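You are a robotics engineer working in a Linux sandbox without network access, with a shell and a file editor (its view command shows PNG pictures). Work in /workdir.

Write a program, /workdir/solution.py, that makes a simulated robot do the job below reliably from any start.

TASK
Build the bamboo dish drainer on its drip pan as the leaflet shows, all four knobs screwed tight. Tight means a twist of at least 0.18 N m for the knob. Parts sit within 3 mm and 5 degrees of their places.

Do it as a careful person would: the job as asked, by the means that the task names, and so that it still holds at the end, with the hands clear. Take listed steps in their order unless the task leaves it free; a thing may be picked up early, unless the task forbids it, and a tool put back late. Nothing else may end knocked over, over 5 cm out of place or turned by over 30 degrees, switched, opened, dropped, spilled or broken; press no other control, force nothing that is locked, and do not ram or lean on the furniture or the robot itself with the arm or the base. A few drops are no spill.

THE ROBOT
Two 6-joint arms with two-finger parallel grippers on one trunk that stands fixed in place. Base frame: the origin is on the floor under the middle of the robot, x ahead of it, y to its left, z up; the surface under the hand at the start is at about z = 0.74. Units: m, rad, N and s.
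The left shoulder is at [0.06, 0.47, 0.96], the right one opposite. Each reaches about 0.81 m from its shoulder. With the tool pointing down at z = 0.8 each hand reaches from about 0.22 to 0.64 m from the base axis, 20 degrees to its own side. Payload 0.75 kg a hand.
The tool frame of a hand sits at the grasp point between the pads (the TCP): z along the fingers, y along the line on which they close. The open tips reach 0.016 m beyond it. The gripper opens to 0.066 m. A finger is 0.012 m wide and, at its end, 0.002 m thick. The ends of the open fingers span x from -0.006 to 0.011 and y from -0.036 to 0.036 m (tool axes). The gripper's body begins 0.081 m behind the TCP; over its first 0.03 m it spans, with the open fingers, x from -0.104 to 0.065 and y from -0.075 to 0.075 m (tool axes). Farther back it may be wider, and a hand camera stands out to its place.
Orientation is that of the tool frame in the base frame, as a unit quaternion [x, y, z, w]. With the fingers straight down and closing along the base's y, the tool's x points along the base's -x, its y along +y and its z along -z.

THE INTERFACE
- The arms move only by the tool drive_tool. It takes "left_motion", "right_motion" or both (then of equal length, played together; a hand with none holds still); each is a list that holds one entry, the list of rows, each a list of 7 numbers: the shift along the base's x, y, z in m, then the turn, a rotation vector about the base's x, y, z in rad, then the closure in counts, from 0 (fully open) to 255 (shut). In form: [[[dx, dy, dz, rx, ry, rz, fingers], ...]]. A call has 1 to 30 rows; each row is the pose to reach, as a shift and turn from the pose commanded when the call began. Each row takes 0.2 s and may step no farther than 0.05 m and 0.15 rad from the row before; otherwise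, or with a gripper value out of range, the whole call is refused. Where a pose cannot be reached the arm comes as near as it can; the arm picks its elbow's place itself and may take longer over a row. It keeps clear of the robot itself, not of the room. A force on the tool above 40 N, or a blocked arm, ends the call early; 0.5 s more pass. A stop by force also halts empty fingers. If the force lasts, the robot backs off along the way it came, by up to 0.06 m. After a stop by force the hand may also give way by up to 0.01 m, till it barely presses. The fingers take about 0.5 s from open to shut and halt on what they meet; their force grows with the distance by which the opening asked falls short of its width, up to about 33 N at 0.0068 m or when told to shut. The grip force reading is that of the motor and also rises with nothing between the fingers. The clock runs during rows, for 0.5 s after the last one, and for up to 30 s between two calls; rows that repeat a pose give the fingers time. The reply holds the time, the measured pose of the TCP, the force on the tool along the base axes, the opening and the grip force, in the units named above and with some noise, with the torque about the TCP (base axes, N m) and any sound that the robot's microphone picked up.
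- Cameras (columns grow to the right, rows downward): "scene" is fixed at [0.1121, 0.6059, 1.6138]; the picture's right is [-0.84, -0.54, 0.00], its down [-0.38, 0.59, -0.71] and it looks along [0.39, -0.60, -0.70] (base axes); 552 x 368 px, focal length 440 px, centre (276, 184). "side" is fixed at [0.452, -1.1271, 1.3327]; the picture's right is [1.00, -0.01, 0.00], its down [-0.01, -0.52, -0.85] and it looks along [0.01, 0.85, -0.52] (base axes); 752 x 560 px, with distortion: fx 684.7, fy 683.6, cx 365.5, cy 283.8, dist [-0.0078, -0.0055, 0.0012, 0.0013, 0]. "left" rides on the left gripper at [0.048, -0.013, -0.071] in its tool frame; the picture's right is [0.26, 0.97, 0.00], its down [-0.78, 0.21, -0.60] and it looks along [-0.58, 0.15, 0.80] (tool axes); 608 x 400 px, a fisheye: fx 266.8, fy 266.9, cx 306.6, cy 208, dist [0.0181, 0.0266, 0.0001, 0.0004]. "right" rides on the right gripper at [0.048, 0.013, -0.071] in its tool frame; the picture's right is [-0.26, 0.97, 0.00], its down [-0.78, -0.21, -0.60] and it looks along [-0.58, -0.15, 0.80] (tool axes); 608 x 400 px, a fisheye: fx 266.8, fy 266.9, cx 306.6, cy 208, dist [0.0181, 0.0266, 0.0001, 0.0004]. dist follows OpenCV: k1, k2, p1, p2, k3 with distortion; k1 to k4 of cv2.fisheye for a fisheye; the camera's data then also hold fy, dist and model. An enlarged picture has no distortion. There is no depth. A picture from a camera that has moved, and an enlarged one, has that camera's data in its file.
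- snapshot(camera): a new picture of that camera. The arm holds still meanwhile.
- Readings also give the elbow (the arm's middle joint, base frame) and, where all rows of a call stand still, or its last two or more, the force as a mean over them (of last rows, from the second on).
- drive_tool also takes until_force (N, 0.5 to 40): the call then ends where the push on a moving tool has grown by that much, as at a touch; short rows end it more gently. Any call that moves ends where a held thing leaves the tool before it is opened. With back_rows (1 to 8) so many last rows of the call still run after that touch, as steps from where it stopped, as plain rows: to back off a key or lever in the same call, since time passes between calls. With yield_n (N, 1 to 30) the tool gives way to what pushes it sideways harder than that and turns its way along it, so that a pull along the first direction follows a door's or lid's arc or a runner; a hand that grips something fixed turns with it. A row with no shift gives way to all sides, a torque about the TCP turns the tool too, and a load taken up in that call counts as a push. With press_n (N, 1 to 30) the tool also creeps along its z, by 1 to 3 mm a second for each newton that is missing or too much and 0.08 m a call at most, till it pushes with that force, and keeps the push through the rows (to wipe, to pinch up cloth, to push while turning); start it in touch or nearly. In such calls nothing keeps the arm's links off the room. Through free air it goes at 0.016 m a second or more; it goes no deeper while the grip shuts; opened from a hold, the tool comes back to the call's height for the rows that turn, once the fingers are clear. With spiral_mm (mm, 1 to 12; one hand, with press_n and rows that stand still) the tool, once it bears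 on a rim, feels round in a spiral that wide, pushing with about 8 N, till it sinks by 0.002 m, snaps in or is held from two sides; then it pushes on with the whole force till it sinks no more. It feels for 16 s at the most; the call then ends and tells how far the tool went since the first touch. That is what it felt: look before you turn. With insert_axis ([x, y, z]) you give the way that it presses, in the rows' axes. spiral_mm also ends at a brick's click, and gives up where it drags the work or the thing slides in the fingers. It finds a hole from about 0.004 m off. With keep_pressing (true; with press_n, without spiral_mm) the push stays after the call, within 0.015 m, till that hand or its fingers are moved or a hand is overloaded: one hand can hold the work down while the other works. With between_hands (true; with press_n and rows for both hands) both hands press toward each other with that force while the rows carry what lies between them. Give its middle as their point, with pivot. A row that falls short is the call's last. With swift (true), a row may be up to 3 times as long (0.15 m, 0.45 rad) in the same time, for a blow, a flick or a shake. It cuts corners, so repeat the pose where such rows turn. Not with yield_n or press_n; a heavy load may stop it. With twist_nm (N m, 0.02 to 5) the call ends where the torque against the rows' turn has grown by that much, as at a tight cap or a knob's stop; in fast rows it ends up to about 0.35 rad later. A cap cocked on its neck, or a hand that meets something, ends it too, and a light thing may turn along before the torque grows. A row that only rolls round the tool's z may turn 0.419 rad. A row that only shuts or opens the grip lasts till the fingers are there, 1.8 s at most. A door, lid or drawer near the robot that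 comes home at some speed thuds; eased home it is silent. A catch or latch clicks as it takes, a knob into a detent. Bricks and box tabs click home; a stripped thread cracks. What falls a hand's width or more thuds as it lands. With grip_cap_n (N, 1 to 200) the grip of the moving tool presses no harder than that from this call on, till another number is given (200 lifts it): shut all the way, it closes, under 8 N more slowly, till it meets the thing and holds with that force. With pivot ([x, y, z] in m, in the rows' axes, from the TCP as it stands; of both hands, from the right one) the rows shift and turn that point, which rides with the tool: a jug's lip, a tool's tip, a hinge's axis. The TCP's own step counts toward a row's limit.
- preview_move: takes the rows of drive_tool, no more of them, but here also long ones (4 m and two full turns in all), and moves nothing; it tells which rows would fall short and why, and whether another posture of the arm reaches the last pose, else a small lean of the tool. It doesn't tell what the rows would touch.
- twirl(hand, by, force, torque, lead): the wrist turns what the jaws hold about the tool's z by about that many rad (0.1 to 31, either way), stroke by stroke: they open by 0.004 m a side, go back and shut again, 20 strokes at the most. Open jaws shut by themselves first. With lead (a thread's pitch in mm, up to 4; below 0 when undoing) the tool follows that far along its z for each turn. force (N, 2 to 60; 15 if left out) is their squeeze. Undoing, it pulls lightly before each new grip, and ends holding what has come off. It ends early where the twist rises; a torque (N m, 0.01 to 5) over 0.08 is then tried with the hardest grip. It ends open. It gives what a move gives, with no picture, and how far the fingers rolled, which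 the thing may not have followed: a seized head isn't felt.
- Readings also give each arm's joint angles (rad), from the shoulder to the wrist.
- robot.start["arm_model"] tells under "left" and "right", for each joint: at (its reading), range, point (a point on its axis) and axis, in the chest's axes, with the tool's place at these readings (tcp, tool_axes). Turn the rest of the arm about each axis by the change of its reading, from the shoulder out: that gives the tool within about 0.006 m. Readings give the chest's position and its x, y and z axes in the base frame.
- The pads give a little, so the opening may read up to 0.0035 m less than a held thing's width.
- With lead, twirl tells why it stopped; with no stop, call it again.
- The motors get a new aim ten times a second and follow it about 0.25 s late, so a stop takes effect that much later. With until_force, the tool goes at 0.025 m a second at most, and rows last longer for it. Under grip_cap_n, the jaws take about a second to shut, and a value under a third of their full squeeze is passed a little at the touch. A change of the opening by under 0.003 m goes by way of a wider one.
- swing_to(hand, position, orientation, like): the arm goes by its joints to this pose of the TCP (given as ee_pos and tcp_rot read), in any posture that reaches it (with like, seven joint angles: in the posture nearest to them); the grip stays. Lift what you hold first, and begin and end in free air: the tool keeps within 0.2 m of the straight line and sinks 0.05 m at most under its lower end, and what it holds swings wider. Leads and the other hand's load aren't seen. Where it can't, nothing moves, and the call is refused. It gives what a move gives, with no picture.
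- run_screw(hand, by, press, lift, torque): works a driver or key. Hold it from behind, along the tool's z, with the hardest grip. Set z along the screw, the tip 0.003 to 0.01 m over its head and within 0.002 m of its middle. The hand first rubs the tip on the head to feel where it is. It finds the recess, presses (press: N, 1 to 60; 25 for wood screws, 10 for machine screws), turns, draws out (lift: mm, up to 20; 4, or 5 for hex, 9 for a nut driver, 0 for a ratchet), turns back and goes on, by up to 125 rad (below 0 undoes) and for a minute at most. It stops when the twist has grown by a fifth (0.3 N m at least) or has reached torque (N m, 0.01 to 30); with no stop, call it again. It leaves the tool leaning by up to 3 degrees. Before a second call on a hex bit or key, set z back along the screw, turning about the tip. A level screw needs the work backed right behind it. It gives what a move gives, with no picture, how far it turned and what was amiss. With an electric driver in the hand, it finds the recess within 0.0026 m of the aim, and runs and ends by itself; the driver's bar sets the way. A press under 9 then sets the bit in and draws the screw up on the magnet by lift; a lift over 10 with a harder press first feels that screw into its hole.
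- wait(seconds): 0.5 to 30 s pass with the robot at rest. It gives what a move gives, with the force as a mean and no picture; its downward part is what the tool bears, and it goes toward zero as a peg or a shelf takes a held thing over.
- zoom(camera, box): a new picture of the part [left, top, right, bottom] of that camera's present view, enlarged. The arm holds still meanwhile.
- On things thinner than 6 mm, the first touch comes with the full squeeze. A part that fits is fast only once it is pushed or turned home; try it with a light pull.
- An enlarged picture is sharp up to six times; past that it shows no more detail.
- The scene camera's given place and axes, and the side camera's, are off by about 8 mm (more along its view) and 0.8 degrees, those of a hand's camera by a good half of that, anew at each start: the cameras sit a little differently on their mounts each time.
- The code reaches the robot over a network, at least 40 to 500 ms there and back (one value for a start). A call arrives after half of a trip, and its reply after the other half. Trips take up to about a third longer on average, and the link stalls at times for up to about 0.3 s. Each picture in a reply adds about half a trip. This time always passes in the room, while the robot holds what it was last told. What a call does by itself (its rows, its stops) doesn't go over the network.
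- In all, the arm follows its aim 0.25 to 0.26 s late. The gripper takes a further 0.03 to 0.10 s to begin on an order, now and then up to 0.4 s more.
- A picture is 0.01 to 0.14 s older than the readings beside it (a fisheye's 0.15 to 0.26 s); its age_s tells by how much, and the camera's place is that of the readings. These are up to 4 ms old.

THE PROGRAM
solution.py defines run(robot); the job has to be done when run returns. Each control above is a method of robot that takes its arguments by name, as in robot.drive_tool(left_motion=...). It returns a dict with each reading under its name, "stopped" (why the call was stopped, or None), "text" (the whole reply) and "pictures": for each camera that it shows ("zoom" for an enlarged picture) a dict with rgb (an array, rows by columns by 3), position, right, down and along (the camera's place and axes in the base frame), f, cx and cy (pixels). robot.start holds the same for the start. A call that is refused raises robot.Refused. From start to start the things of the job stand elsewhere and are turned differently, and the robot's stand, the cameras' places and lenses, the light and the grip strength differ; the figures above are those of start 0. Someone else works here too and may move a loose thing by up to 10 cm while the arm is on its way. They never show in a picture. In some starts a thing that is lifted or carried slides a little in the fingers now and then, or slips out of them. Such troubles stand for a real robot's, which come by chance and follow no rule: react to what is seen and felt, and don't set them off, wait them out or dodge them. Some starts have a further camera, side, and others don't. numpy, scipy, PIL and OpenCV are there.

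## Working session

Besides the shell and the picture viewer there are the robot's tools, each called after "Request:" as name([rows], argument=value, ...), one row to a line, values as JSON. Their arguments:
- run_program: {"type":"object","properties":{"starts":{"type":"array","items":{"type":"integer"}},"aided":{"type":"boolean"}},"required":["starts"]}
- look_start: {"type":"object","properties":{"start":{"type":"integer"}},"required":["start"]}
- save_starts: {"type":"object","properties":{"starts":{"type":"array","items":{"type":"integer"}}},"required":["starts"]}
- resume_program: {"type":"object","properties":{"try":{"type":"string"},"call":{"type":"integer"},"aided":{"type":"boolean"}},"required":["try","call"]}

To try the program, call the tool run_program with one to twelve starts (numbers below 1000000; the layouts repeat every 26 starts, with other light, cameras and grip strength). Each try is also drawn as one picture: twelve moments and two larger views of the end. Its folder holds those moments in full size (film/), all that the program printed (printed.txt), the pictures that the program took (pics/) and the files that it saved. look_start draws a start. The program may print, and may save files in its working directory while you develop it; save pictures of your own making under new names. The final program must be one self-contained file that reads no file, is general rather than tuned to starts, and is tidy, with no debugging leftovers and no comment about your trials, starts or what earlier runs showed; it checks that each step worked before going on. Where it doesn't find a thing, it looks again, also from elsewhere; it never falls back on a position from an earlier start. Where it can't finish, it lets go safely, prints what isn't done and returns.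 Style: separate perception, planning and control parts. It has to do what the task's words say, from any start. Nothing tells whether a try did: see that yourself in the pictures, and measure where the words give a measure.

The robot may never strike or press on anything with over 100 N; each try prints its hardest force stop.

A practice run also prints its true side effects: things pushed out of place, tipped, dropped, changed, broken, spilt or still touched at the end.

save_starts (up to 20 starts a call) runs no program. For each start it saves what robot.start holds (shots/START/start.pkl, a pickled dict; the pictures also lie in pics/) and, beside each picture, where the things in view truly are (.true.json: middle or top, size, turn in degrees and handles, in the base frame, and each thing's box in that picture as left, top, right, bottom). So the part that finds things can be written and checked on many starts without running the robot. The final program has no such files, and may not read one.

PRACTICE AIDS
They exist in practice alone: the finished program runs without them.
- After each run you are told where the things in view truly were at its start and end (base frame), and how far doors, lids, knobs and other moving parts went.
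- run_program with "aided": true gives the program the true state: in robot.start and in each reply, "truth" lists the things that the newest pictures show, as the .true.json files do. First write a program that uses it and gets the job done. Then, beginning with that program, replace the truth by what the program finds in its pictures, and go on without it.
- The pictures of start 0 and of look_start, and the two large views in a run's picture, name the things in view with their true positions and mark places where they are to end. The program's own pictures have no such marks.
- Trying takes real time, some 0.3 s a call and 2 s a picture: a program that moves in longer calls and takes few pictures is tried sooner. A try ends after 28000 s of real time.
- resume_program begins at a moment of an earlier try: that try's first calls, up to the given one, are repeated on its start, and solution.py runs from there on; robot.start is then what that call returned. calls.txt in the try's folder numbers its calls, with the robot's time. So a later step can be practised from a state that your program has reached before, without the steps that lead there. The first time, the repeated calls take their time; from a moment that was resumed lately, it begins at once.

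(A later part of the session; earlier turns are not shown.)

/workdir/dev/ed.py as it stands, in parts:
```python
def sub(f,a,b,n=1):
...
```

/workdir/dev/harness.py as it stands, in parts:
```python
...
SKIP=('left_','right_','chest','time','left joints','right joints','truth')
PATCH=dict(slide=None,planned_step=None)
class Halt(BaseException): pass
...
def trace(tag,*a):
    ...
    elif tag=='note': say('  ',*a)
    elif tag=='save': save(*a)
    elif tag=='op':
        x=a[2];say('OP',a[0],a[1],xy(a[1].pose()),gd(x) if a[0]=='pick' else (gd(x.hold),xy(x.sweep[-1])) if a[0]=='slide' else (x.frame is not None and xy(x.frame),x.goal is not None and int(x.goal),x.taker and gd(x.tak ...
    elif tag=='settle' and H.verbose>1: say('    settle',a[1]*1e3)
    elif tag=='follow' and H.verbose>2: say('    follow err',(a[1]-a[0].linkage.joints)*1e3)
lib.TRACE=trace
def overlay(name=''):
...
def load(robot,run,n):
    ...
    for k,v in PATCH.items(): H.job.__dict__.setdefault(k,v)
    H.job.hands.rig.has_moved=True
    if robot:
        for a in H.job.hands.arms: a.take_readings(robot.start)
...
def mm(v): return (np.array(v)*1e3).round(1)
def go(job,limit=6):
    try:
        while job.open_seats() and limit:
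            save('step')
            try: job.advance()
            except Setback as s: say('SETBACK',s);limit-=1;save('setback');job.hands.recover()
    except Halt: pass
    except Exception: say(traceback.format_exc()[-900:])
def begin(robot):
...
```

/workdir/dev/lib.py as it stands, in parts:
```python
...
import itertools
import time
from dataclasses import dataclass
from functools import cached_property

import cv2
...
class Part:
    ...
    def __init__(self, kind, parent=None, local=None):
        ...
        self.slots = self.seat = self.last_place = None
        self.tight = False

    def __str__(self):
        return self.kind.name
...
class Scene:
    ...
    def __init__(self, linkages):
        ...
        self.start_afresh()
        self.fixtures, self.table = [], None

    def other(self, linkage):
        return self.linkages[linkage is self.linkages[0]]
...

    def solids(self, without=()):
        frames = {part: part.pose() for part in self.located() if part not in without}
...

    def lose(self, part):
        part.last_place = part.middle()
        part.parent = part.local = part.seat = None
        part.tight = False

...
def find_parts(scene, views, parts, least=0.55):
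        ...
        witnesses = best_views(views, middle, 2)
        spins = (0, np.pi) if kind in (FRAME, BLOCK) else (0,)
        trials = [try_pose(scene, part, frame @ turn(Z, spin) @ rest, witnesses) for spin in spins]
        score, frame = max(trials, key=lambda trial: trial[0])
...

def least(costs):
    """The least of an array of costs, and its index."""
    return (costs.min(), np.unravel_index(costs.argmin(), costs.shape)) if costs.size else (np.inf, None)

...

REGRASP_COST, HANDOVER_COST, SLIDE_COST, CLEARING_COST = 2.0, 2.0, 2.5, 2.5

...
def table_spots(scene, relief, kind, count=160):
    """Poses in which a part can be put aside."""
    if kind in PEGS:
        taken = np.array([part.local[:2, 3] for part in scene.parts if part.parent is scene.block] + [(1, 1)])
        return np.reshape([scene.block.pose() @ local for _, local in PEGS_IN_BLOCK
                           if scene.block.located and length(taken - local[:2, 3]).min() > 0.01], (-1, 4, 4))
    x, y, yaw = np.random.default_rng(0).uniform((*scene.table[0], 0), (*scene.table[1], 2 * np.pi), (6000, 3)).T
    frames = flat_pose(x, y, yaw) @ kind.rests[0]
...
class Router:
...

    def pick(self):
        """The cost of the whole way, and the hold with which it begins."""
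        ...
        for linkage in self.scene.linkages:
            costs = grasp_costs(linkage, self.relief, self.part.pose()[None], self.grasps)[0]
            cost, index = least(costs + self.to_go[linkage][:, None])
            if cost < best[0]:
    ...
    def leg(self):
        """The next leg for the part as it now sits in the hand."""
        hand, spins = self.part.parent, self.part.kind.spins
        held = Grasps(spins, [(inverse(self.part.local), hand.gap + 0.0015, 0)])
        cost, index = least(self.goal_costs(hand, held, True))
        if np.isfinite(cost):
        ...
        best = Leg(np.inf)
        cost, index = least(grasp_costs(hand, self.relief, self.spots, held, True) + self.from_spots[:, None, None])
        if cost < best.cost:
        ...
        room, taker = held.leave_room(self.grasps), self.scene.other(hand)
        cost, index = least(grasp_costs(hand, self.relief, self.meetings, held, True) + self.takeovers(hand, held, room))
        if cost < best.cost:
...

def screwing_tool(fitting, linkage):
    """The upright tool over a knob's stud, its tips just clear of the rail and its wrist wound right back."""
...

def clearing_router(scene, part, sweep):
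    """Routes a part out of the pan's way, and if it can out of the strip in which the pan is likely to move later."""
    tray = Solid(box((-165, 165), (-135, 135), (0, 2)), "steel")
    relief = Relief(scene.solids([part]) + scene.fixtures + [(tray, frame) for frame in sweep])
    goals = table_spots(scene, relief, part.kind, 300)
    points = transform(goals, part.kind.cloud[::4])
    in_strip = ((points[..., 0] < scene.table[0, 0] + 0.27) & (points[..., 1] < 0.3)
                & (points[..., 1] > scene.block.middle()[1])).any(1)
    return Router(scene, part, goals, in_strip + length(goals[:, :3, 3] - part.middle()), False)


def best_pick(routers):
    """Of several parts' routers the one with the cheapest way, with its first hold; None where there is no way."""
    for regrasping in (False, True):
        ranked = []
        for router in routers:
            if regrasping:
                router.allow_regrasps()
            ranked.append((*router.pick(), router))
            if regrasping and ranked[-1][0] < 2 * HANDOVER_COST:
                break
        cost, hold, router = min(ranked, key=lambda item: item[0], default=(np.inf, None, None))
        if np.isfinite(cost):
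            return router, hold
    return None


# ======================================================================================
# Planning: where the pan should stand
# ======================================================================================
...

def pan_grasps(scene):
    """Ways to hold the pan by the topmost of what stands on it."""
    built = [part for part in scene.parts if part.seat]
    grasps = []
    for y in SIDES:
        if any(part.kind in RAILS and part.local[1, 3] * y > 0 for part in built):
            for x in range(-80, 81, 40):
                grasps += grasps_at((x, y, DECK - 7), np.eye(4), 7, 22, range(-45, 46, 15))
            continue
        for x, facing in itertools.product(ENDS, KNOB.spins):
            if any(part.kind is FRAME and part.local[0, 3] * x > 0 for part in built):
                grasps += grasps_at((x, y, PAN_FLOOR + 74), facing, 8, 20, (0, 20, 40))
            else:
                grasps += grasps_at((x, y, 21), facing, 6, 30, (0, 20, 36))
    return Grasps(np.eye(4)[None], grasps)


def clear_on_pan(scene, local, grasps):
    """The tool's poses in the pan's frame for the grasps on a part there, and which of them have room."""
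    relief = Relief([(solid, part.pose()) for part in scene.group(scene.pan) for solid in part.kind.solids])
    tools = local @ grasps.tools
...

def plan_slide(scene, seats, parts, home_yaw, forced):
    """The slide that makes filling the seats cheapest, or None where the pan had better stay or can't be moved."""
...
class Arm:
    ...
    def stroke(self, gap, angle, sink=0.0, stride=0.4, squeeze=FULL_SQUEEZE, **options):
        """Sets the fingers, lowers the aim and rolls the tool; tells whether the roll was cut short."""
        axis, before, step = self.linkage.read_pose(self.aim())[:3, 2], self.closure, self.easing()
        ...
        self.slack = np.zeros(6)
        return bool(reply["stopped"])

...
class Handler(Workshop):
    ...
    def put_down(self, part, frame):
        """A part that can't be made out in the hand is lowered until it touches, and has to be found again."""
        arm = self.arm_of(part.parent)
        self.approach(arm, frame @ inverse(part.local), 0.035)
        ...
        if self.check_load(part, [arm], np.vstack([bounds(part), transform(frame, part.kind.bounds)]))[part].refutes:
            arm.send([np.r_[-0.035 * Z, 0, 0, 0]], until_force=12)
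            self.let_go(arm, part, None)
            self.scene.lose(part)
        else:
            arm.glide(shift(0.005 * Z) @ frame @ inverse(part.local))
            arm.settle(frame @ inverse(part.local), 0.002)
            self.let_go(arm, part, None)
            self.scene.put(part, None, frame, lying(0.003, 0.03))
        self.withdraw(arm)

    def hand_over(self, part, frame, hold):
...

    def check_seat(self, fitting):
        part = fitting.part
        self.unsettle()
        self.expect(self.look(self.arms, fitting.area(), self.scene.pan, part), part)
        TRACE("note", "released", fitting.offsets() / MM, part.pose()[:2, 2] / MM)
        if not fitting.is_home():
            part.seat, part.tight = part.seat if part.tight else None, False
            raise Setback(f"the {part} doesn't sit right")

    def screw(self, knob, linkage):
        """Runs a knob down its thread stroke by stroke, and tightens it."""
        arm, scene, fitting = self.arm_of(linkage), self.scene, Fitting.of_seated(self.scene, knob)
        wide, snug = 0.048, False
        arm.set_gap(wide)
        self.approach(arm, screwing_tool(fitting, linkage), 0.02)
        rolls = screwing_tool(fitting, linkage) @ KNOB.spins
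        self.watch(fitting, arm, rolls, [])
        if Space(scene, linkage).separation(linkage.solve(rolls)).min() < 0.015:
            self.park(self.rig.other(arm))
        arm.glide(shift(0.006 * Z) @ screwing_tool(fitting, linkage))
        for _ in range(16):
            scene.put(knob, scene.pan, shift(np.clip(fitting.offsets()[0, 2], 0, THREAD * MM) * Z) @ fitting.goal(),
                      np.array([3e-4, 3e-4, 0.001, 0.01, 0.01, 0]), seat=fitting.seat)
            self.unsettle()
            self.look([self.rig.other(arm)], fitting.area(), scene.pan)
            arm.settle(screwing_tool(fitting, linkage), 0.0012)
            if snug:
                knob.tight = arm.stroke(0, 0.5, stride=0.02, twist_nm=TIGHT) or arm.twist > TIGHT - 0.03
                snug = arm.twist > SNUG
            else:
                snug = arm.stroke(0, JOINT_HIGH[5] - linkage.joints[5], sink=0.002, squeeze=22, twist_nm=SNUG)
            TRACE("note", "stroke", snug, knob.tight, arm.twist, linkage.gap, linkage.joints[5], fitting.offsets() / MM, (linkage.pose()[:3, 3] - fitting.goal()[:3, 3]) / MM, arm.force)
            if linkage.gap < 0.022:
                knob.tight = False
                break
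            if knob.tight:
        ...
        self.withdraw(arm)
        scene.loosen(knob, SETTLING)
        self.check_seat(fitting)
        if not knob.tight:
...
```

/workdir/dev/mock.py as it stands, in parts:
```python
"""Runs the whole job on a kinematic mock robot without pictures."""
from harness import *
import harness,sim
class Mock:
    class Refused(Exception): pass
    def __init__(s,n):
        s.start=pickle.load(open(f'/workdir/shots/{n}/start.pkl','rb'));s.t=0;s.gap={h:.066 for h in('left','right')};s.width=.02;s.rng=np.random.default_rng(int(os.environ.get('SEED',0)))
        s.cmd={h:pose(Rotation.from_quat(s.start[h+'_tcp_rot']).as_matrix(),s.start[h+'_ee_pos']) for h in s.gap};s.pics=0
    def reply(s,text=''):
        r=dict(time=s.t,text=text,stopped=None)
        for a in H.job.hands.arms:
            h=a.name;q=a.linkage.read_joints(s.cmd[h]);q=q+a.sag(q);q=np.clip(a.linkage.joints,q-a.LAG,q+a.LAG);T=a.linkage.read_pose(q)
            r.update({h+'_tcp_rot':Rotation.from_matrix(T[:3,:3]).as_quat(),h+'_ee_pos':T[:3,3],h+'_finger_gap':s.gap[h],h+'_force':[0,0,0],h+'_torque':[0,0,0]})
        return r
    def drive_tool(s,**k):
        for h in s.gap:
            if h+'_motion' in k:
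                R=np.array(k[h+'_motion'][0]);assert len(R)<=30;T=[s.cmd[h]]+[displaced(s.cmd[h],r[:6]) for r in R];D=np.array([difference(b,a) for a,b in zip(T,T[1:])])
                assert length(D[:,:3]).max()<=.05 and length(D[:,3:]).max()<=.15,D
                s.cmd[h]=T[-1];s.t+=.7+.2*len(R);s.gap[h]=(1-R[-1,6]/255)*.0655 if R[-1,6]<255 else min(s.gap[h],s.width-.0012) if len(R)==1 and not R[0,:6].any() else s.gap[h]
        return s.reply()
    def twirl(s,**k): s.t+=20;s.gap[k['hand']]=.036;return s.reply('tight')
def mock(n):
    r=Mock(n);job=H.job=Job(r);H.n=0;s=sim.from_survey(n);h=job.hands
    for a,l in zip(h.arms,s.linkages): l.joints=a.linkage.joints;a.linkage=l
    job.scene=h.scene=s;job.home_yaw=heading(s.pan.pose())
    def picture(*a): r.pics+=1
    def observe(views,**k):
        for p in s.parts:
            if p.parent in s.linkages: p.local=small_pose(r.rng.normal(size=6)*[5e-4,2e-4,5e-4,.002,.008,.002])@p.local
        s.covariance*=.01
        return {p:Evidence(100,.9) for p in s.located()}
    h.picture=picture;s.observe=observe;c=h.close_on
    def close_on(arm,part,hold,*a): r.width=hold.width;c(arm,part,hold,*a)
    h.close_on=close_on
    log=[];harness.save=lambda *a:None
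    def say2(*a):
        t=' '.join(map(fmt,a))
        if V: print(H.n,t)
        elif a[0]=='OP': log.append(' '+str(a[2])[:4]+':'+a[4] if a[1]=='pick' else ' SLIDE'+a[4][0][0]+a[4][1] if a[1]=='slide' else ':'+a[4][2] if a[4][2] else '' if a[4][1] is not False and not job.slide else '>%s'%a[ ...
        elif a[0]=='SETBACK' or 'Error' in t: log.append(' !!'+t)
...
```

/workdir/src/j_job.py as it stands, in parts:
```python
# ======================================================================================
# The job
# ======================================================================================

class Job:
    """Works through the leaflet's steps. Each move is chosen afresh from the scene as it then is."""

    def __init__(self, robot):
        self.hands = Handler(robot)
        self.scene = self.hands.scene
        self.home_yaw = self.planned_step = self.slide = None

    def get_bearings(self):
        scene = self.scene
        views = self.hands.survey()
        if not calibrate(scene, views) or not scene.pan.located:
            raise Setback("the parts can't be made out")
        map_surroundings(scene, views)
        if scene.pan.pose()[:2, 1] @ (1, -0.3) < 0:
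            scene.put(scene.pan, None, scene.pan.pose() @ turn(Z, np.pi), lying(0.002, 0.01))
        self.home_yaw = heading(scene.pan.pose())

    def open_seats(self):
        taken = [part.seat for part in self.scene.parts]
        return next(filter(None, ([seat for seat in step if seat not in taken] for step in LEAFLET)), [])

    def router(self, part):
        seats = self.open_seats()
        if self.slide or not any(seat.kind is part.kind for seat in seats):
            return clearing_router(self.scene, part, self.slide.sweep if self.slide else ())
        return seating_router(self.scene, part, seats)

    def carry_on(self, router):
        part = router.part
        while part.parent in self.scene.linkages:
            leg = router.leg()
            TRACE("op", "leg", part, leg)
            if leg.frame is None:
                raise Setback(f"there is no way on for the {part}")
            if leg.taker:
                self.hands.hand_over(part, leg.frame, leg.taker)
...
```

View /workdir/start0/pics/000_side.png

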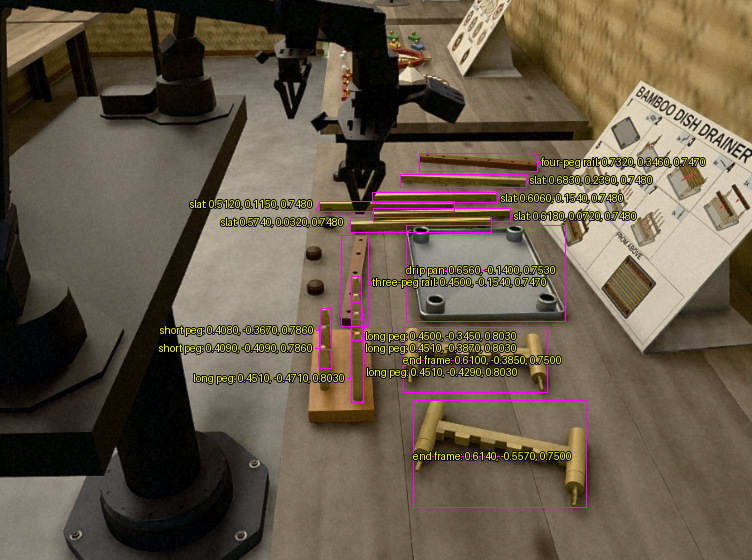

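```bash
cd /workdir && cat dev/tools.py; cat dev/plot.py; cd dev; python3 - <<'E'
from tools import *
for n in range(26):
    E,P,T,fx=pickle.load(open(f'maps/{n}.pkl','rb'))
    print(n,'table',T.round(2).ravel(),'pan',P[0][:2,3].round(2),int(np.degrees(wrap(heading(P[0])+np.pi/2,np.pi))),'block',P[1][:2,3].round(2),'knobs',[tuple(p[:2,3].round(2).tolist()) for p in P[11:15] if p is not None][::3])
E
```

```text
import sys,os;os.environ['OMP_NUM_THREADS']='1';os.environ['OPENBLAS_NUM_THREADS']='1';sys.path[:0]=['/workdir/dev','/workdir']
import lib,pickle,json,glob,time
from lib import *
from PIL import Image
from mont import montage
np.set_printoptions(precision=3,suppress=True,linewidth=170)
def rgb(v): return np.clip(cv2.transform(v.colours,np.linalg.inv(FEATURES)),0,255).astype(np.uint8)
def draw(o,sc=1):
    im=cv2.resize(rgb(o.view),None,fx=sc,fy=sc)
    for p,m,h in zip(o.pixels,o.matched,o.hidden):
        cv2.circle(im,tuple(np.round(((p+.5)*sc-.5)*16).astype(int)),11,(0,0,255) if h else (0,255,0) if m else (255,0,0),-1,cv2.LINE_AA,4)
    return im
def chartim(c):
    col=np.array([(90,80,70),(255,255,0),(255,0,0),(255,0,255),(255,140,0),(0,200,255),(0,255,0),(0,0,0)])
    return ((c.shares@col)*c.seen[:,None]).reshape(c.SHAPE+(3,)).astype(np.uint8)[::-1,::-1].copy()
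def compare(scene,truth):
    E=[]
    for t in truth:
        c=[p for p in scene.located() if p.kind.name==t['name']]
        if c: E.append(min((p.middle()-t['centre'] for p in c),key=length))
    E=np.array(E)*1e3;return 'mean %s maxdev %.1f'%(E.mean(0).round(1),length(E-E.mean(0)).max())
def load_survey(run):
    L={'right':Linkage('right',[.06,-.47,.96]),'left':Linkage('left',[.06,.47,.96])};V=[]
    for l in L.values(): l.joints=np.array([.2*l.side,-.35,1.95,0,1.4,0])
    for h,f in zip(['right']*8+['left']*8,sorted(glob.glob(run+'/pics/*_zoom.png'))):
        p=json.load(open(f[:-3]+'json'));p['rgb']=np.array(Image.open(f).convert('RGB'));V.append(View(p,L[h],L['left' if h=='right' else 'right']))
    for l in L.values():
        W=[v for v in V if v.linkage is l];c=table_colour(W)
        for v in W: v.balance(c)
    return Scene(list(L.values())),V
import numpy as np,cv2
COL=[(220,0,0),(0,0,220),(0,150,0),(200,120,0),(150,0,150),(0,150,150)]
def plot(series,title='',w=270,h=220,line=True):
    im=np.full((h,w,3),255,np.uint8);X=np.concatenate([s[0] for s in series]);Y=np.concatenate([s[1] for s in series])
    x0,x1,y0,y1=X.min(),X.max()+1e-12,Y.min(),Y.max()+1e-12
    P=lambda x,y:(int(10+(x-x0)/(x1-x0)*(w-20)),int(h-15-(y-y0)/(y1-y0)*(h-35)))
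    cv2.line(im,P(x0,0),P(x1,0),(190,)*3);cv2.line(im,P(0,y0),P(0,y1),(190,)*3)
    for k,(x,y) in enumerate(series):
        pts=[P(a,b) for a,b in zip(x,y)]
        if line: cv2.polylines(im,[np.array(pts)],False,COL[k%6])
        for p in pts: cv2.circle(im,p,2,COL[k%6],-1)
    cv2.putText(im,f'{title} y {y0:.3g}..{y1:.3g}',(3,12),0,.4,(0,0,0));cv2.putText(im,f'x {x0:.3g}..{x1:.3g}',(3,h-3),0,.4,(0,0,0));cv2.rectangle(im,(0,0),(w-1,h-1),(0,0,0));return im
0 table [ 0.36 -0.8   0.78  0.5 ] pan [ 0.65 -0.14] 0 block [ 0.43 -0.41] knobs [(0.42, 0.27), (0.4, 0.05)]
1 table [ 0.31 -0.84  0.71  0.46] pan [ 0.58 -0.19] -2 block [ 0.39 -0.44] knobs [(0.35, -0.17), (0.43, 0.16)]
2 table [ 0.25 -0.8   0.67  0.5 ] pan [ 0.53 -0.16] -6 block [ 0.35 -0.47] knobs [(0.62, 0.25), (0.27, -0.13)]
3 table [ 0.31 -0.75  0.69  0.56] pan [ 0.57 -0.09] 2 block [ 0.42 -0.38] knobs [(0.55, 0.33), (0.36, -0.04)]
4 table [ 0.31 -0.85  0.71  0.45] pan [ 0.59 -0.21] -1 block [ 0.42 -0.49] knobs [(0.42, 0.28), (0.35, -0.02)]
5 table [ 0.3  -0.75  0.74  0.56] pan [ 0.58 -0.09] 84 block [ 0.4 -0.4] knobs [(0.38, 0.26), (0.41, 0.34)]
6 table [ 0.31 -0.75  0.71  0.55] pan [ 0.58 -0.1 ] -5 block [ 0.41 -0.41] knobs [(0.39, 0.2), (0.36, -0.04)]
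7 table [ 0.35 -0.75  0.74  0.56] pan [ 0.61 -0.1 ] -2 block [ 0.46 -0.35] knobs [(0.4, -0.07), (0.48, 0.4)]
8 table [ 0.36 -0.69  0.72  0.61] pan [ 0.6  -0.04] -2 block [ 0.47 -0.36] knobs [(0.46, 0.26), (0.43, 0.32)]
9 table [ 0.31 -0.65  0.68  0.65] pan [0.56 0.01] 1 block [ 0.39 -0.27] knobs [(0.38, 0.18), (0.47, 0.47)]
10 table [ 0.3  -0.75  0.72  0.55] pan [ 0.59 -0.1 ] -9 block [ 0.4  -0.43] knobs [(0.41, 0.35), (0.34, 0.1)]
11 table [ 0.31 -0.75  0.72  0.55] pan [ 0.6 -0.1] -4 block [ 0.38 -0.4 ] knobs [(0.59, 0.43), (0.49, 0.31)]
12 table [ 0.3  -0.85  0.66  0.45] pan [ 0.54 -0.22] 1 block [ 0.4  -0.47] knobs [(0.38, 0.22), (0.37, 0.06)]
13 table [ 0.25 -0.8   0.65  0.5 ] pan [ 0.52 -0.15] -4 block [ 0.31 -0.46] knobs [(0.3, -0.08), (0.29, -0.18)]
14 table [ 0.35 -0.7   0.75  0.6 ] pan [ 0.62 -0.05] -3 block [ 0.46 -0.37] knobs [(0.57, 0.28), (0.43, 0.38)]
15 table [ 0.26 -0.76  0.68  0.54] pan [ 0.56 -0.11] 0 block [ 0.37 -0.42] knobs [(0.4, 0.21), (0.3, -0.05)]
16 table [ 0.35 -0.75  0.73  0.55] pan [ 0.61 -0.12] 0 block [ 0.45 -0.36] knobs [(0.42, 0.14), (0.36, 0.2)]
17 table [ 0.3  -0.85  0.68  0.45] pan [ 0.56 -0.19] 0 block [ 0.42 -0.48] knobs [(0.6, 0.19), (0.34, -0.04)]
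18 table [ 0.31 -0.8   0.66  0.5 ] pan [ 0.54 -0.16] 0 block [ 0.41 -0.49] knobs [(0.45, 0.34), (0.33, -0.14)]
19 table [ 0.26 -0.74  0.64  0.55] pan [ 0.51 -0.1 ] -4 block [ 0.34 -0.36] knobs [(0.28, -0.14), (0.45, 0.41)]
20 table [ 0.31 -0.85  0.69  0.45] pan [ 0.56 -0.22] -2 block [ 0.38 -0.51] knobs [(0.47, 0.2), (0.35, 0.21)]
21 table [ 0.31 -0.75  0.74  0.55] pan [ 0.61 -0.12] 2 block [ 0.4  -0.41] knobs [(0.44, 0.02), (0.4, 0.3)]
22 table [ 0.36 -0.8   0.73  0.5 ] pan [ 0.61 -0.17] 0 block [ 0.45 -0.47] knobs [(0.42, 0.27), (0.43, -0.01)]
23 table [ 0.31 -0.75  0.72  0.55] pan [ 0.59 -0.1 ] 2 block [ 0.39 -0.37] knobs [(0.36, 0.22), (0.35, -0.12)]
24 table [ 0.35 -0.7   0.75  0.61] pan [ 0.62 -0.05] -3 block [ 0.44 -0.32] knobs [(0.59, 0.43), (0.43, 0.15)]
25 table [ 0.25 -0.9   0.66  0.4 ] pan [ 0.53 -0.26] 4 block [ 0.35 -0.54] knobs [(0.56, 0.25), (0.3, 0.15)]
```

```bash
cd /workdir && cat > /tmp/e1.py <<'E'
import sys; sys.path.insert(0,'/workdir/dev')
from ed import *
# ---- planner
sub('f_','''def least(costs):
    """The least of an array of costs, and its index."""
    return''','''def least(costs, mishaps=0):
    """The least of an array of costs, and its index. Mishaps add some chance, so that a bad choice isn't repeated."""
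    costs = costs + np.random.default_rng(mishaps).uniform(0.2, 0.6, costs.shape) * min(mishaps, 4)
    return''')
between('f_','''    if kind in PEGS:
        taken = np.array''','''    x, y, yaw = np.random''','')
sub('f_','''    def pick(self):''','''    def pick(self, lenient):''')
sub('f_','''self.part.pose()[None], self.grasps)[0]
            cost, index = least(costs + self.to_go[linkage][:, None])''','''self.part.pose()[None], self.grasps, lenient)[0]
            cost, index = least(costs + self.to_go[linkage][:, None], self.part.mishaps)''')
sub('f_','''        hand, spins = self.part.parent, self.part.kind.spins''','''        hand, spins, mishaps = self.part.parent, self.part.kind.spins, self.part.mishaps''')
sub('f_','least(self.goal_costs(hand, held, True))','least(self.goal_costs(hand, held, True), mishaps)')
sub('f_','''        cost, index = least(grasp_costs(hand, self.relief, self.spots, held, True) + self.from_spots[:, None, None])''',
'''        at_spots, at_meetings = (grasp_costs(hand, self.relief, frames, held, True) for frames in (self.spots, self.meetings))
        cost, index = least(at_spots + self.from_spots[:, None, None], mishaps)''')
sub('f_','least(grasp_costs(hand, self.relief, self.meetings, held, True) + self.takeovers(hand, held, room))','least(at_meetings + self.takeovers(hand, held, room), mishaps)')
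between('f_','def clearing_router','''# ======================================================================================
# Planning: where the pan''','''def clearing_router(scene, part, sweep):
    """Routes a part out of the pan's way to where it is easily picked up, and if it can out of the pan's later way."""
    tray = Solid(box((-165, 165), (-135, 135), (0, 2)), "steel")
    relief = Relief(scene.solids([part]) + scene.fixtures + [(tray, frame) for frame in sweep])
    goals, grasps = table_spots(scene, relief, part.kind, 300), GRASPS[part.kind]
    awkward = np.minimum(unfit_to_seat(part.kind, grasps), REGRASP_COST)
    fetching = np.min([grasp_costs(hand, relief, goals, grasps) + awkward for hand in scene.linkages], (0, 2, 3))
    points = transform(goals, part.kind.cloud[::4])
    in_strip = ((points[..., 0] < scene.table[0, 0] + 0.27) & (abs(points[..., 1]) < 0.25)).any(1)
    return Router(scene, part, goals, fetching + in_strip + length(goals[:, :3, 3] - part.middle()), False)


def best_pick(routers):
    """Of several parts' routers the one with the cheapest way, with its first hold; None where there is no way."""
    for regrasping, lenient in ((False, False), (True, False), (False, True)):
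        ranked = []
        for router in routers:
            if regrasping:
                router.allow_regrasps()
            ranked.append((*router.pick(lenient), router))
            if regrasping and ranked[-1][0] < 2 * HANDOVER_COST:
                break
        cost, hold, router = min(ranked, key=lambda item: item[0], default=(np.inf, None, None))
        if np.isfinite(cost):
            return router, hold
    return None


''')
between('f_','def pan_grasps','def clear_on_pan','''def pan_grasps(scene):
    """Ways to hold the pan: by its rim, by a socket or by a rail."""
    grasps, tilts = [], range(-48, 49, 12)
    for side in (-1, 1):
        for x in range(-75, 76, 25):
            grasps += grasps_at((x, side * 107.5, 10), np.eye(4), 4, 4, tilts)
        for y in range(-50, 51, 25):
            grasps += grasps_at((side * 137.5, y, 10), turn(Z, np.pi / 2), 4, 4, tilts)
    for x, y, facing in itertools.product(ENDS, SIDES, KNOB.spins):
        grasps += grasps_at((x, y, 21), facing, 6, 30, (0, 20, 36), 0.3)
    for rail, x in itertools.product(scene.parts, range(-80, 81, 40)):
        if rail.seat and rail.kind in RAILS:
            grasps += grasps_at((x, rail.local[1, 3] / MM, DECK - 7), np.eye(4), 7, 22, tilts)
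    return Grasps(np.eye(4)[None], grasps)


''')
sub('f_','''    relief = Relief([(solid, part.pose()) for part in scene.group(scene.pan) for solid in part.kind.solids])''',
'''    relief = Relief([(solid, part.pose()) for part in scene.group(scene.pan) for solid in part.kind.solids][1:])''')
between('f_','def plan_slide',None,'''def knob_costs(scene, stations):
    """A cost for each knob still to be tightened that an upright hand can't reach at a station, or only just."""
    done = [part.seat for part in scene.parts if part.tight]
    studs = np.reshape([seat.local[:3, 3] for step in LEAFLET for seat in step if seat.kind is KNOB and seat not in done], (-1, 3))
    far = np.min([length(transform(stations, studs)[..., :2] - hand.base()[:2, 3]) for hand in scene.linkages], 0)
    return np.interp(far - UPRIGHT_REACH, (-0.02, -0.01, -0.003, 0, 0.1), (0, 0.3, 1.2, 10, 12)).sum(1)


def plan_slide(scene, seats, parts, home_yaw, forced):
    """The slide that best serves the seats and the knobs, or None where the pan had better stay or can't be moved."""
    here = scene.pan.pose()
    start = np.array([*here[:2, 3], home_yaw + wrap(heading(here) - home_yaw)])
    stations = []
    for yaw in home_yaw + np.radians(range(-15, 16, 3)):
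        nearest = scene.table[0, 0] - 0.003 - transform(turn(Z, yaw), PAN.corners)[:, 0].min()
        stations += itertools.product(nearest + np.array([0, 0.03, 0.08]), np.arange(-0.21, 0.22, 0.015), [yaw])
    stations = np.array([start] + stations)
    sweeps = flat_pose(*np.linspace(start, stations, 9).T)
    ways = length((stations - start) * (1, 1, FRICTION_RADIUS))
    usable = ~touches_pan(sweeps[:, 2:], scene.block, 0.015).any(1) & (ways > 0.012)
    usable[0] = True
    sweeps, moves, ways = sweeps[usable], stations[usable] - start, ways[usable]

    grasps = pan_grasps(scene)
    tools, clear = clear_on_pan(scene, np.eye(4), grasps)
    tools, widths, fees = tools[clear], grasps.widths[clear[:, 0]], grasps.costs[clear[:, 0]]
    x, y = ((here @ tools)[:, :2, 3] - start[:2]).T
    swivel = abs(moves @ np.array([y, -x, np.full(len(x), FRICTION_RADIUS ** 2)])) / FRICTION_RADIUS ** 2
    holding = np.stack([strain(linkage, sweeps[:, ::8, None] @ tools).max(1) + fees + 3 * swivel
                        for linkage in scene.linkages], 1)
    moving = SLIDE_COST + CLEARING_COST * sum(obstructions(scene, sweeps).values()) + 2 * ways
    work = work_costs(scene, sweeps[:, -1], seats, parts)
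    staying = knob_costs(scene, sweeps[:, -1]) + np.minimum(work, SLIDE_COST + HANDOVER_COST).sum(0)
    moving[~np.isfinite(work).any(0) | (ways == 0)] = np.inf
    relief = Relief(scene.solids(scene.group(scene.pan) + [part for part in scene.lying() if part.kind in GRASPS]))
    for _ in range(300):
        cost, (station, hand, grasp) = least(holding + (moving + staying)[:, None, None], scene.pan.mishaps)
        if cost >= (np.inf if forced else staying[0]):
            break
        if hand_is_clear(relief, sweeps[station] @ tools[grasp], widths[grasp]).all():
            return Slide(Hold(scene.linkages[hand], tools[grasp], widths[grasp]), sweeps[station])
        holding[..., grasp] = np.inf
    return None
''')
sub('f_','''REGRASP_COST, HANDOVER_COST, SLIDE_COST, CLEARING_COST = 2.0, 2.0, 2.5, 2.5''','''REGRASP_COST, HANDOVER_COST, SLIDE_COST, CLEARING_COST = 2.0, 2.0, 2.5, 1.0''')
sub('f_','''# ======================================================================================

@dataclass
class Slide''','''# ======================================================================================

# How far from its shoulder a hand reaches pointing straight down, and how far out the table's friction acts on the pan.
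UPRIGHT_REACH, FRICTION_RADIUS = 0.578, 0.125


@dataclass
class Slide''')
# ---- perception
sub('d_','''        self.tight = False

    def __str__''','''        self.tight, self.mishaps = False, 0

    def __str__''')
sub('d_','''        self.fixtures, self.table = [], None
''','''        self.fixtures, self.table = [], None
        self.far_side = np.array([1, -0.3, 0])
''')
sub('d_','''    def lose(self, part):
''','''    def lose(self, part):
        if part is self.pan:
            self.far_side = part.pose()[:3, 1]
''')
sub('d_','''        spins = (0, np.pi) if kind in (FRAME, BLOCK) else (0,)
''','''        spins = (0, np.pi) if kind in (FRAME, BLOCK, *PEGS) else (np.pi * (frame[:3, 1] @ scene.far_side < 0),)
''')
# ---- handling
between('i_','    def check_seat','    def screw','''    def check_seat(self, fitting):
        """Looks whether a part sits in its seat, and from fresh sides if it seems not to."""
        scene, part, eyes = self.scene, fitting.part, []
        for arm in (None, *self.arms):
            if arm:
                eyes.append(self.go_and_see(arm, fitting.mates(), [part, scene.pan], eyes))
            scene.loosen(part, SETTLING)
            self.unsettle()
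            evidence = self.look(self.arms, fitting.area(), scene.pan, part)
            TRACE("note", "seated", part, fitting.offsets() / MM, part.pose()[:2, 2] / MM)
            if fitting.is_home() and not evidence[part].refutes:
                return
        self.expect(evidence, scene.pan)
        if not part.tight and not scene.is_built_on(part):
            self.expect(evidence, part)
            part.seat = None
            raise Setback(f"the {part} doesn't sit right")

    def inspect(self):
        """Looks the whole rack over, and returns the parts that don't seem to sit right."""
        scene, eyes = self.scene, []
        rack = scene.group(scene.pan)
        for arm in self.arms:
            eyes.append(self.go_and_see(arm, np.vstack([bounds(part)[::7] for part in rack]), rack, eyes))
        self.unsettle()
        evidence = self.look(self.arms, np.vstack([bounds(part) for part in rack]), scene.pan)
        self.expect(evidence, scene.pan)
        fittings = [Fitting.of_seated(scene, part) for part in rack if part.seat]
        TRACE("note", "inspected", np.array([abs(fitting.offsets()).max() for fitting in fittings]) / MM)
        for fitting in fittings:
            if evidence[fitting.part].refutes or not fitting.is_home():
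                self.check_seat(fitting)
        return [fitting.part for fitting in fittings if not fitting.is_home()]

''')
sub('i_','''        scene.loosen(knob, SETTLING)
''','')
sub('i_','''                knob.tight = arm.stroke(0, 0.5, stride=0.02, twist_nm=TIGHT) or arm.twist > TIGHT - 0.03
''','''                knob.tight = arm.stroke(0, 0.5, stride=0.02, twist_nm=TIGHT) or arm.twist > TIGHT - 0.03
''')
sub('g_','''        return bool(reply["stopped"])''','''        if reply["stopped"] and "torque" not in reply["stopped"]:
            raise Setback(f"the {self.name} arm was stopped: {reply['stopped']}")
        return bool(reply["stopped"])''')
sub('g_','tells whether the roll was cut short','tells whether the twist ended the roll')
sub('i_','''            arm.send([np.r_[-0.035 * Z, 0, 0, 0]], until_force=12)
            self.let_go(arm, part, None)
            self.scene.lose(part)
        else:
            arm.glide(shift(0.005 * Z) @ frame @ inverse(part.local))
            arm.settle(frame @ inverse(part.local), 0.002)
            self.let_go(arm, part, None)
            self.scene.put(part, None, frame, lying(0.003, 0.03))
        self.withdraw(arm)
''','''            return self.shed(part)
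        arm.glide(shift(0.005 * Z) @ frame @ inverse(part.local))
        arm.settle(frame @ inverse(part.local), 0.002)
        self.let_go(arm, part, None)
        self.scene.put(part, None, frame, lying(0.003, 0.03))
        self.withdraw(arm)

    def shed(self, part):
        """Lowers a part until it touches, and lets it go. It then has to be found again."""
        arm = self.arm_of(part.parent)
        arm.send(np.linspace(0, np.r_[(TABLE - bounds(part)[:, 2].min()) * Z, 0, 0, 0], 16)[1:], until_force=12)
        self.let_go(arm, part, None)
        self.scene.lose(part)
        self.withdraw(arm)
''')
sub('i_','''        """A part that can't be made out in the hand is lowered until it touches, and has to be found again."""
''','')
sub('d_','''    def solids(self, without=()):''','''    def is_built_on(self, part):
        """Whether parts of a later step stand on this kind of part or hold it down."""
        return any(each.seat and (each.seat.bearer is part.kind or each.kind is KNOB and part.kind in RAILS)
                   for each in self.parts)

    def solids(self, without=()):''')
open('/workdir/src/j_job.py','w').write('''# ======================================================================================
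# The job
# ======================================================================================

class Job:
    """Works through the leaflet's steps. Each move is chosen afresh from the scene as it then is."""

    PATIENCE = 36

    def __init__(self, robot):
        self.hands = Handler(robot)
        self.scene = self.hands.scene
        self.home_yaw = self.slide = self.subject = self.setback = None
        self.free_slides, self.fumbles = 3, 0
        self.inspected_for, self.flaws = LEAFLET[0], []
        self.most_done = self.idle_moves = 0

    def get_bearings(self):
        scene = self.scene
        views, blank = self.hands.survey(), scene.save()
        if not calibrate(scene, views) or not scene.pan.located:
            scene.restore(blank)
            raise Setback("the parts can't be made out")
        map_surroundings(scene, views)
        self.home_yaw = heading(scene.pan.pose())

    def done(self):
        return [part.seat for part in self.scene.parts if part.seat and (part.tight or part.kind is not KNOB)]

    def step(self):
        """The first step of the leaflet that isn't done; empty at the end."""
        return next((step for step in LEAFLET if not set(step) <= set(self.done())), [])

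    def open_seats(self):
        return [seat for seat in self.step() if all(part.seat is not seat for part in self.scene.parts)]

    def is_due(self, part):
        return not part.seat and any(seat.kind is part.kind for seat in self.open_seats())

    def held(self):
        return [part for part in self.scene.parts if part.parent in self.scene.linkages]

    def router(self, part):
        if self.slide or self.fumbles >= 2 or not self.is_due(part):
            return clearing_router(self.scene, part, self.slide.sweep if self.slide else ())
        return seating_router(self.scene, part, self.open_seats())

    def carry_on(self, router):
        part = router.part
        for _ in range(4):
            leg = router.leg()
            TRACE("op", "leg", part, leg)
            if leg.frame is None:
                break
            if leg.taker:
                self.hands.hand_over(part, leg.frame, leg.taker)
            elif router.seating and leg.goal is not None:
                return self.hands.fit(part, self.open_seats()[leg.goal], leg.frame)
            else:
                return self.hands.put_down(part, leg.frame)
        raise Setback(f"there is no way on for the {part}")

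    def move_one_of(self, parts):
        """Takes the handiest of the parts a stage further; tells whether any could be taken."""
        plan = best_pick([self.router(part) for part in parts])
        if plan:
            router, hold = plan
            self.subject = router.part
            TRACE("op", "pick", router.part, hold)
            self.hands.pick(router.part, hold)
            self.carry_on(router)
        return bool(plan)

    def tighten_a_knob(self):
        """Tells whether there was a loose knob on its stud and in reach."""
        for knob in self.scene.parts:
            hand = knob.kind is KNOB and knob.seat and not knob.tight and screwing_hand(self.scene, knob)
            if hand:
                self.subject = knob
                TRACE("op", "screw", knob, hand)
                self.hands.screw(knob, hand)
                return True
        return False

    def plan_slide(self, forced):
        seats = [seat for seat in self.step() if seat not in self.done()]
        self.slide = plan_slide(self.scene, seats, list(filter(self.is_due, self.scene.parts)), self.home_yaw, forced)
        self.free_slides = max(self.free_slides - 1, 0) if self.slide else 0
        if forced and not self.slide:
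            raise Setback("no part can be brought to its place")

    def move_pan(self):
        blockers = self.slide.blockers(self.scene)
        if self.move_one_of(blockers):
            return
        slide, self.slide, self.subject = self.slide, None, self.scene.pan
        if blockers:
            raise Setback("the pan's way can't be cleared")
        TRACE("op", "slide", self.scene.pan, slide)
        self.hands.slide(slide.hold, slide.sweep)

    def advance(self):
        """Makes the one move that is most urgent."""
        scene, held = self.scene, self.held()
        if self.home_yaw is None:
            self.get_bearings()
        elif held and self.fumbles >= 5:
            self.hands.shed(held[0])
        elif len(scene.located()) < len(scene.parts):
            self.hands.seek()
        elif held:
            self.carry_on(self.router(held[0]))
        elif self.move_one_of([part for part in scene.parts if part.parent is scene.pan and not part.seat]):
            pass
        elif self.inspected_for != self.step():
            self.flaws, self.inspected_for = self.hands.inspect(), self.step()
        elif self.slide:
            self.move_pan()
        elif self.free_slides:
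            self.plan_slide(False)
        elif not self.tighten_a_knob() and not self.move_one_of(filter(self.is_due, scene.parts)):
            self.plan_slide(True)

    def is_finished(self):
        return not self.step() and not self.inspected_for

    def work(self):
        """Goes on until the drainer stands, or until many moves in a row have brought it no further."""
        while not self.is_finished() and self.idle_moves < self.PATIENCE:
            TRACE("save", "step", None)
            try:
                if self.setback:
                    self.hands.recover()
                self.setback, self.fumbles = None, self.fumbles * bool(self.held())
                self.advance()
            except Setback as setback:
                TRACE("setback", setback)
                self.setback, self.fumbles = str(setback), self.fumbles + 1
                if self.subject:
                    self.subject.mishaps += 1
            self.idle_moves = 0 if len(self.done()) > self.most_done else self.idle_moves + 1
            self.most_done = max(self.most_done, len(self.done()))

    def stand_back(self):
        """Puts down what is still held, and takes the hands away."""
        for part in self.held():
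            with suppress(Setback):
                self.carry_on(clearing_router(self.scene, part, ()))
        for part in self.held():
            with suppress(Setback):
                self.hands.shed(part)
        for arm in self.hands.arms:
            with suppress(Setback):
                self.hands.recover()
                self.hands.park(arm)

    def report(self):
        missing = Counter(seat.kind.name for step in LEAFLET for seat in step if seat not in self.done())
        if self.is_finished() and not self.flaws:
            return "The drainer is built and its four knobs are tight."
        notes = [f"{count} x {name} not fitted" for name, count in missing.items()]
        notes += [f"a {part} may not sit right" for part in self.flaws] + [self.setback] * bool(self.setback)
        return "Not done: " + "; ".join(notes or ["the last check of the drainer"]) + "."


def run(robot):
    job = Job(robot)
    job.work()
    job.stand_back()
    print(job.report())
''')
sub('a_','''import time
from dataclasses''','''import time
from collections import Counter
from contextlib import suppress
from dataclasses''')
H='/workdir/dev/harness.py'
between(H,'def go(job',None,'''def go(job,limit=6):
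    H.limit=limit
    try: job.work();job.stand_back();say('END',job.report(),'t %d real %d cpu %d'%(H.t,time.time()-H.t0,time.process_time()))
    except Halt: pass
    except Exception: say(traceback.format_exc()[-900:])
def begin(robot):
    H.job=Job(robot);return H.job
''')
sub(H,"""    elif tag=='save': save(*a)
""","""    elif tag=='save': save(*a)
    elif tag=='setback':
        say('SETBACK',a[0]);H.limit-=1
        if H.limit<=0: H.stop=lambda *a:True
    elif tag=='op' and a[0]=='screw': say('OP',a[0],a[1],xy(a[1].pose()),a[2].name,'t %d real %d cpu %d'%(H.t,time.time()-H.t0,time.process_time()))
""")
sub(H,"PATCH=dict(slide=None,planned_step=None)","PATCH=dict(slide=None,subject=None,setback=None,free_slides=0,fumbles=0,inspected_for=LEAFLET[0],flaws=[],most_done=0,idle_moves=0)")
sub(H,"    H.job.hands.rig.has_moved=True\n","    H.job.hands.rig.has_moved=True;H.job.scene.__dict__.setdefault('far_side',X)\n")
open('/workdir/dev/mock.py','w').write('''"""Runs the whole job on a kinematic mock robot without pictures."""
from harness import *
import harness
def from_map(n,s):
    E,P,s.table,fx=pickle.load(open(f'/workdir/dev/maps/{n}.pkl','rb'));s.fixtures=[(Solid(c,m),F) for c,m,F in fx]
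    for l,e in zip(s.linkages,E): l.errors=e
    for p,l in zip(s.parts,P): p.local=l
    if s.pan.pose()[:2,1]@(1,-.3)<0: s.pan.local=s.pan.local@turn(Z,np.pi)
class Mock:
    class Refused(Exception): pass
    def __init__(s,n):
        s.start=pickle.load(open(f'/workdir/shots/{n}/start.pkl','rb'));s.t=0;s.gap={h:.066 for h in('left','right')};s.width={h:.028 for h in s.gap};s.rng=np.random.default_rng(int(os.environ.get('SEED',0)))
        s.cmd={h:pose(Rotation.from_quat(s.start[h+'_tcp_rot']).as_matrix(),s.start[h+'_ee_pos']) for h in s.gap};s.pics=0
    def reply(s,stopped=None):
        r=dict(time=s.t,text='time',stopped=stopped)
        for a in H.job.hands.arms:
            h=a.name;q=a.linkage.read_joints(s.cmd[h]);q=q+a.sag(q);q=np.clip(a.linkage.joints,q-a.LAG,q+a.LAG);T=a.linkage.read_pose(q)
            r.update({h+'_tcp_rot':Rotation.from_matrix(T[:3,:3]).as_quat(),h+'_ee_pos':T[:3,3],h+'_finger_gap':s.gap[h],h+'_force':[0,0,0],h+'_torque':[0,0,0]})
        return r
    def drive_tool(s,**k):
        for h in s.gap:
            if h+'_motion' in k:
                R=np.array(k[h+'_motion'][0]);assert len(R)<=30;T=[s.cmd[h]]+[displaced(s.cmd[h],r[:6]) for r in R];D=np.array([difference(b,a) for a,b in zip(T,T[1:])])
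                assert length(D[:,:3]).max()<=.05 and length(D[:,3:]).max()<=(.419 if 'grip_cap_n' in k else .15),D
                s.cmd[h]=T[-1];s.t+=.7+.2*len(R);s.gap[h]=(1-R[-1,6]/255)*.0655 if R[-1,6]<255 else s.width[h]-.0012
        return s.reply('torque' if 'twist_nm' in k else None)
def mock(n):
    r=Mock(n);job=H.job=Job(r);H.n=0;s=job.scene;from_map(n,s);h=job.hands;job.home_yaw=heading(s.pan.pose());log=[]
    for p in s.parts:
        if p.local is None: p.local=table_spots(s,Relief(s.solids()+s.fixtures),p.kind)[0];log.append(' (made up %s)'%p)
    def picture(*a): r.pics+=1
    def observe(views,**k):
        for p in s.parts:
            if p.parent in s.linkages: p.local=small_pose(r.rng.normal(size=6)*[5e-4,2e-4,5e-4,.002,.008,.002])@p.local
            elif p.seat and not getattr(p,'snapped',0)==1+p.tight: f=Fitting.of_seated(s,p);p.local=shift(f.depth()*Z)@f.local;p.snapped=1+p.tight
        s.covariance*=.01
        return {p:Evidence(100,.9) for p in s.located()}
    h.picture=picture;s.observe=observe;c=h.close_on;sc=h.screw;sl=h.slide
    def close_on(arm,part,hold,*a): r.width[arm.name]=hold.width;c(arm,part,hold,*a)
    def screw(k,l): r.width[l.name]=.0278;sc(k,l)
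    def slide(hold,sweep): sl(hold,sweep);s.pan.local=s.pan.local@small_pose(r.rng.normal(size=6)*[.003,.003,0,0,0,.03])
    h.close_on=close_on;h.screw=screw;h.slide=slide
    def save(*a):
        if H.stop and H.stop(*a): raise Halt()
    harness.save=save
    def say2(*a):
        t=' '.join(map(fmt,a))
        if V: print(H.n,t)
        elif a[0]=='OP': log.append(' '+str(a[2])[:4]+':'+a[4] if a[1]=='pick' else '@'+a[4][0] if a[1]=='screw' else ' SLIDE'+a[4][0]+a[4][1] if a[1]=='slide' else ':'+a[4][2] if a[4][2] else '' if a[4][1] is not False and not job.slide else '>%s'%a[4][0])
        elif a[0]=='SETBACK' or 'Error' in t: log.append(' !!'+t)
    harness.say=say2;t=time.time();go(job);print(n,'calls',H.n,'pics',r.pics,'t %d cpu %d'%(r.t,time.time()-t),'DONE' if job.is_finished() else 'FAIL',''.join(log),flush=True)
    return job
V='v' in sys.argv
if __name__=='__main__':
    for n in sys.argv[1:]:
        if n!='v': mock(n)
''')
E
python3 /tmp/e1.py && grep -h "torque" runs/026_start2/log.txt | head -3; cd dev && ./mk.sh 0 2 3 5
```

```text
[422] CALL drive_tool stopped in row 15 (left hand): the torque grew by the amount asked; the commanded pose is now the measured one ['stopped in row 15 (left hand): the torque grew by the amount asked; the commanded pose is now the measured one']
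[434] CALL drive_tool stopped in row 16 (left hand): the torque grew by the amount asked; the commanded pose is now the measured one ['stopped in row 16 (left hand): the torque grew by the amount asked; the commanded pose is now the measured one']
[446] CALL drive_tool stopped in row 16 (left hand): the torque grew by the amount asked; the commanded pose is now the measured one ['stopped in row 16 (left hand): the torque grew by the amount asked; the commanded pose is now the measured one']
2 calls 473 pics 221 t 997 cpu 32 DONE  knob:R0/0>(0.51,-0.41,109) thre:R0/0>(0.45,-0.54,43) SLIDER0/0(0.37,-0.18,-84) end :R85/45 end :R85/52 slat:L32/24 slat:L28/36 slat:L28/36 slat:L62/36 slat:L32/12>(0.43,0.00,178) slat:R32/12 thre:R0/0 four:L63/36 knob:R0/0@r knob:L0/0@r knob:L0/18>(0.34,0.02,-53) knob:R0/0@r knob:L0/0>(0.34,0.02,-76) knob:R0/0@r long:R0/0 long:R0/0 long:R0/0 long:R2/15 shor:R0/0 shor:R0/0 shor:R0/0
0 calls 534 pics 238 t 1103 cpu 41 DONE  knob:R0/0>(0.54,-0.45,178) thre:R0/0>(0.48,-0.63,-54) knob:R0/0>(0.58,-0.41,-122) SLIDER2/12(0.47,-0.15,-89) end :R85/45 end :R84/60 slat:L62/36 slat:L88/36 slat:L62/24:R32/24 slat:L32/36:R32/24 slat:L62/24:R32/24 thre:R0/0 four:L58/24:R33/36 knob:R0/0@r knob:R0/0@r knob:L0/0>(0.45,0.11,-109) knob:R1/36>(0.50,-0.57,-106) knob:R0/0@r knob:L0/0>(0.47,0.27,-65) SLIDER81/12(0.49,0.04,-74) knob:L0/0@l long:R0/45 long:R0/55 long:R1/65 long:R0/0:L2/90>(0.55,0.32,-157) long:L2/45 shor:R3/15 shor:R2/15 shor:R3/30
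5 calls 521 pics 236 t 1093 cpu 40 DONE  thre:R0/0>(0.47,-0.60,135) slat:L2/12>(0.54,0.34,-153) SLIDER137/12(0.44,-0.12,-179) end :R85/45 end :R85/52 slat:L32/24 slat:L92/24 slat:L32/24:R32/36 slat:L32/36:R32/24 slat:L32/36:R32/24 thre:R2/12 four:L2/24:R31/90 knob:L0/0@r knob:R1/36>(0.49,-0.57,81) knob:R0/0@r knob:L0/0>(0.39,0.08,-143) knob:R2/18>(0.49,-0.57,58) knob:R0/0@r SLIDEL2/24(0.44,0.10,-179) knob:L0/0@l long:R2/15 long:R3/30 long:R3/30 long:R0/45 shor:R3/55 shor:R1/65 shor:R2/45>(0.49,-0.43,-22) shor:R2/90:L0/0
3 calls 474 pics 184 t 896 cpu 62 FAIL  knob:L0/0>(0.39,0.27,71) knob:L0/18>(0.44,0.29,-8) thre:R0/0>(0.48,-0.57,-33) slat:L32/12>(0.50,0.37,-2) slat:L27/12>(0.55,0.48,-176) SLIDER72/12(0.42,-0.00,-90) end :R85/45 end :R12/90>(0.50,-0.18,-14) end :R85/45 slat:L0/0 slat:L2/12 slat:L2/12 slat:L2/24 slat:L0/0>(0.53,0.26,23) slat:L2/24 thre:R0/0 four:L28/24 knob:L0/0@l knob:L0/0@l SLIDER81/12(0.43,-0.02,-93) SLIDER40/0(0.42,-0.03,-90) SLIDEL80/0(0.43,-0.05,-87) SLIDER40/0(0.42,-0.05,-90) SLIDEL80/0(0.43,-0.06,-87) SLIDER0/0(0.42,-0.06,-90) SLIDER40/0(0.43,-0.05,-93) SLIDER80/0(0.42,-0.06,-90) SLIDEL80/0(0.43,-0.05,-93) SLIDER40/0(0.43,-0.06,-87) SLIDEL80/0(0.42,-0.05,-90) SLIDER80/0(0.43,-0.03,-93) SLIDER80/0(0.42,-0.05,-90) SLIDER0/0(0.43,-0.03,-93) SLIDER40/0(0.42,-0.05,-90) SLIDER40/0(0.43,-0.06,-87) SLIDEL80/0(0.43,-0.05,-93) SLIDER0/0(0.42,-0.06,-90)
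```

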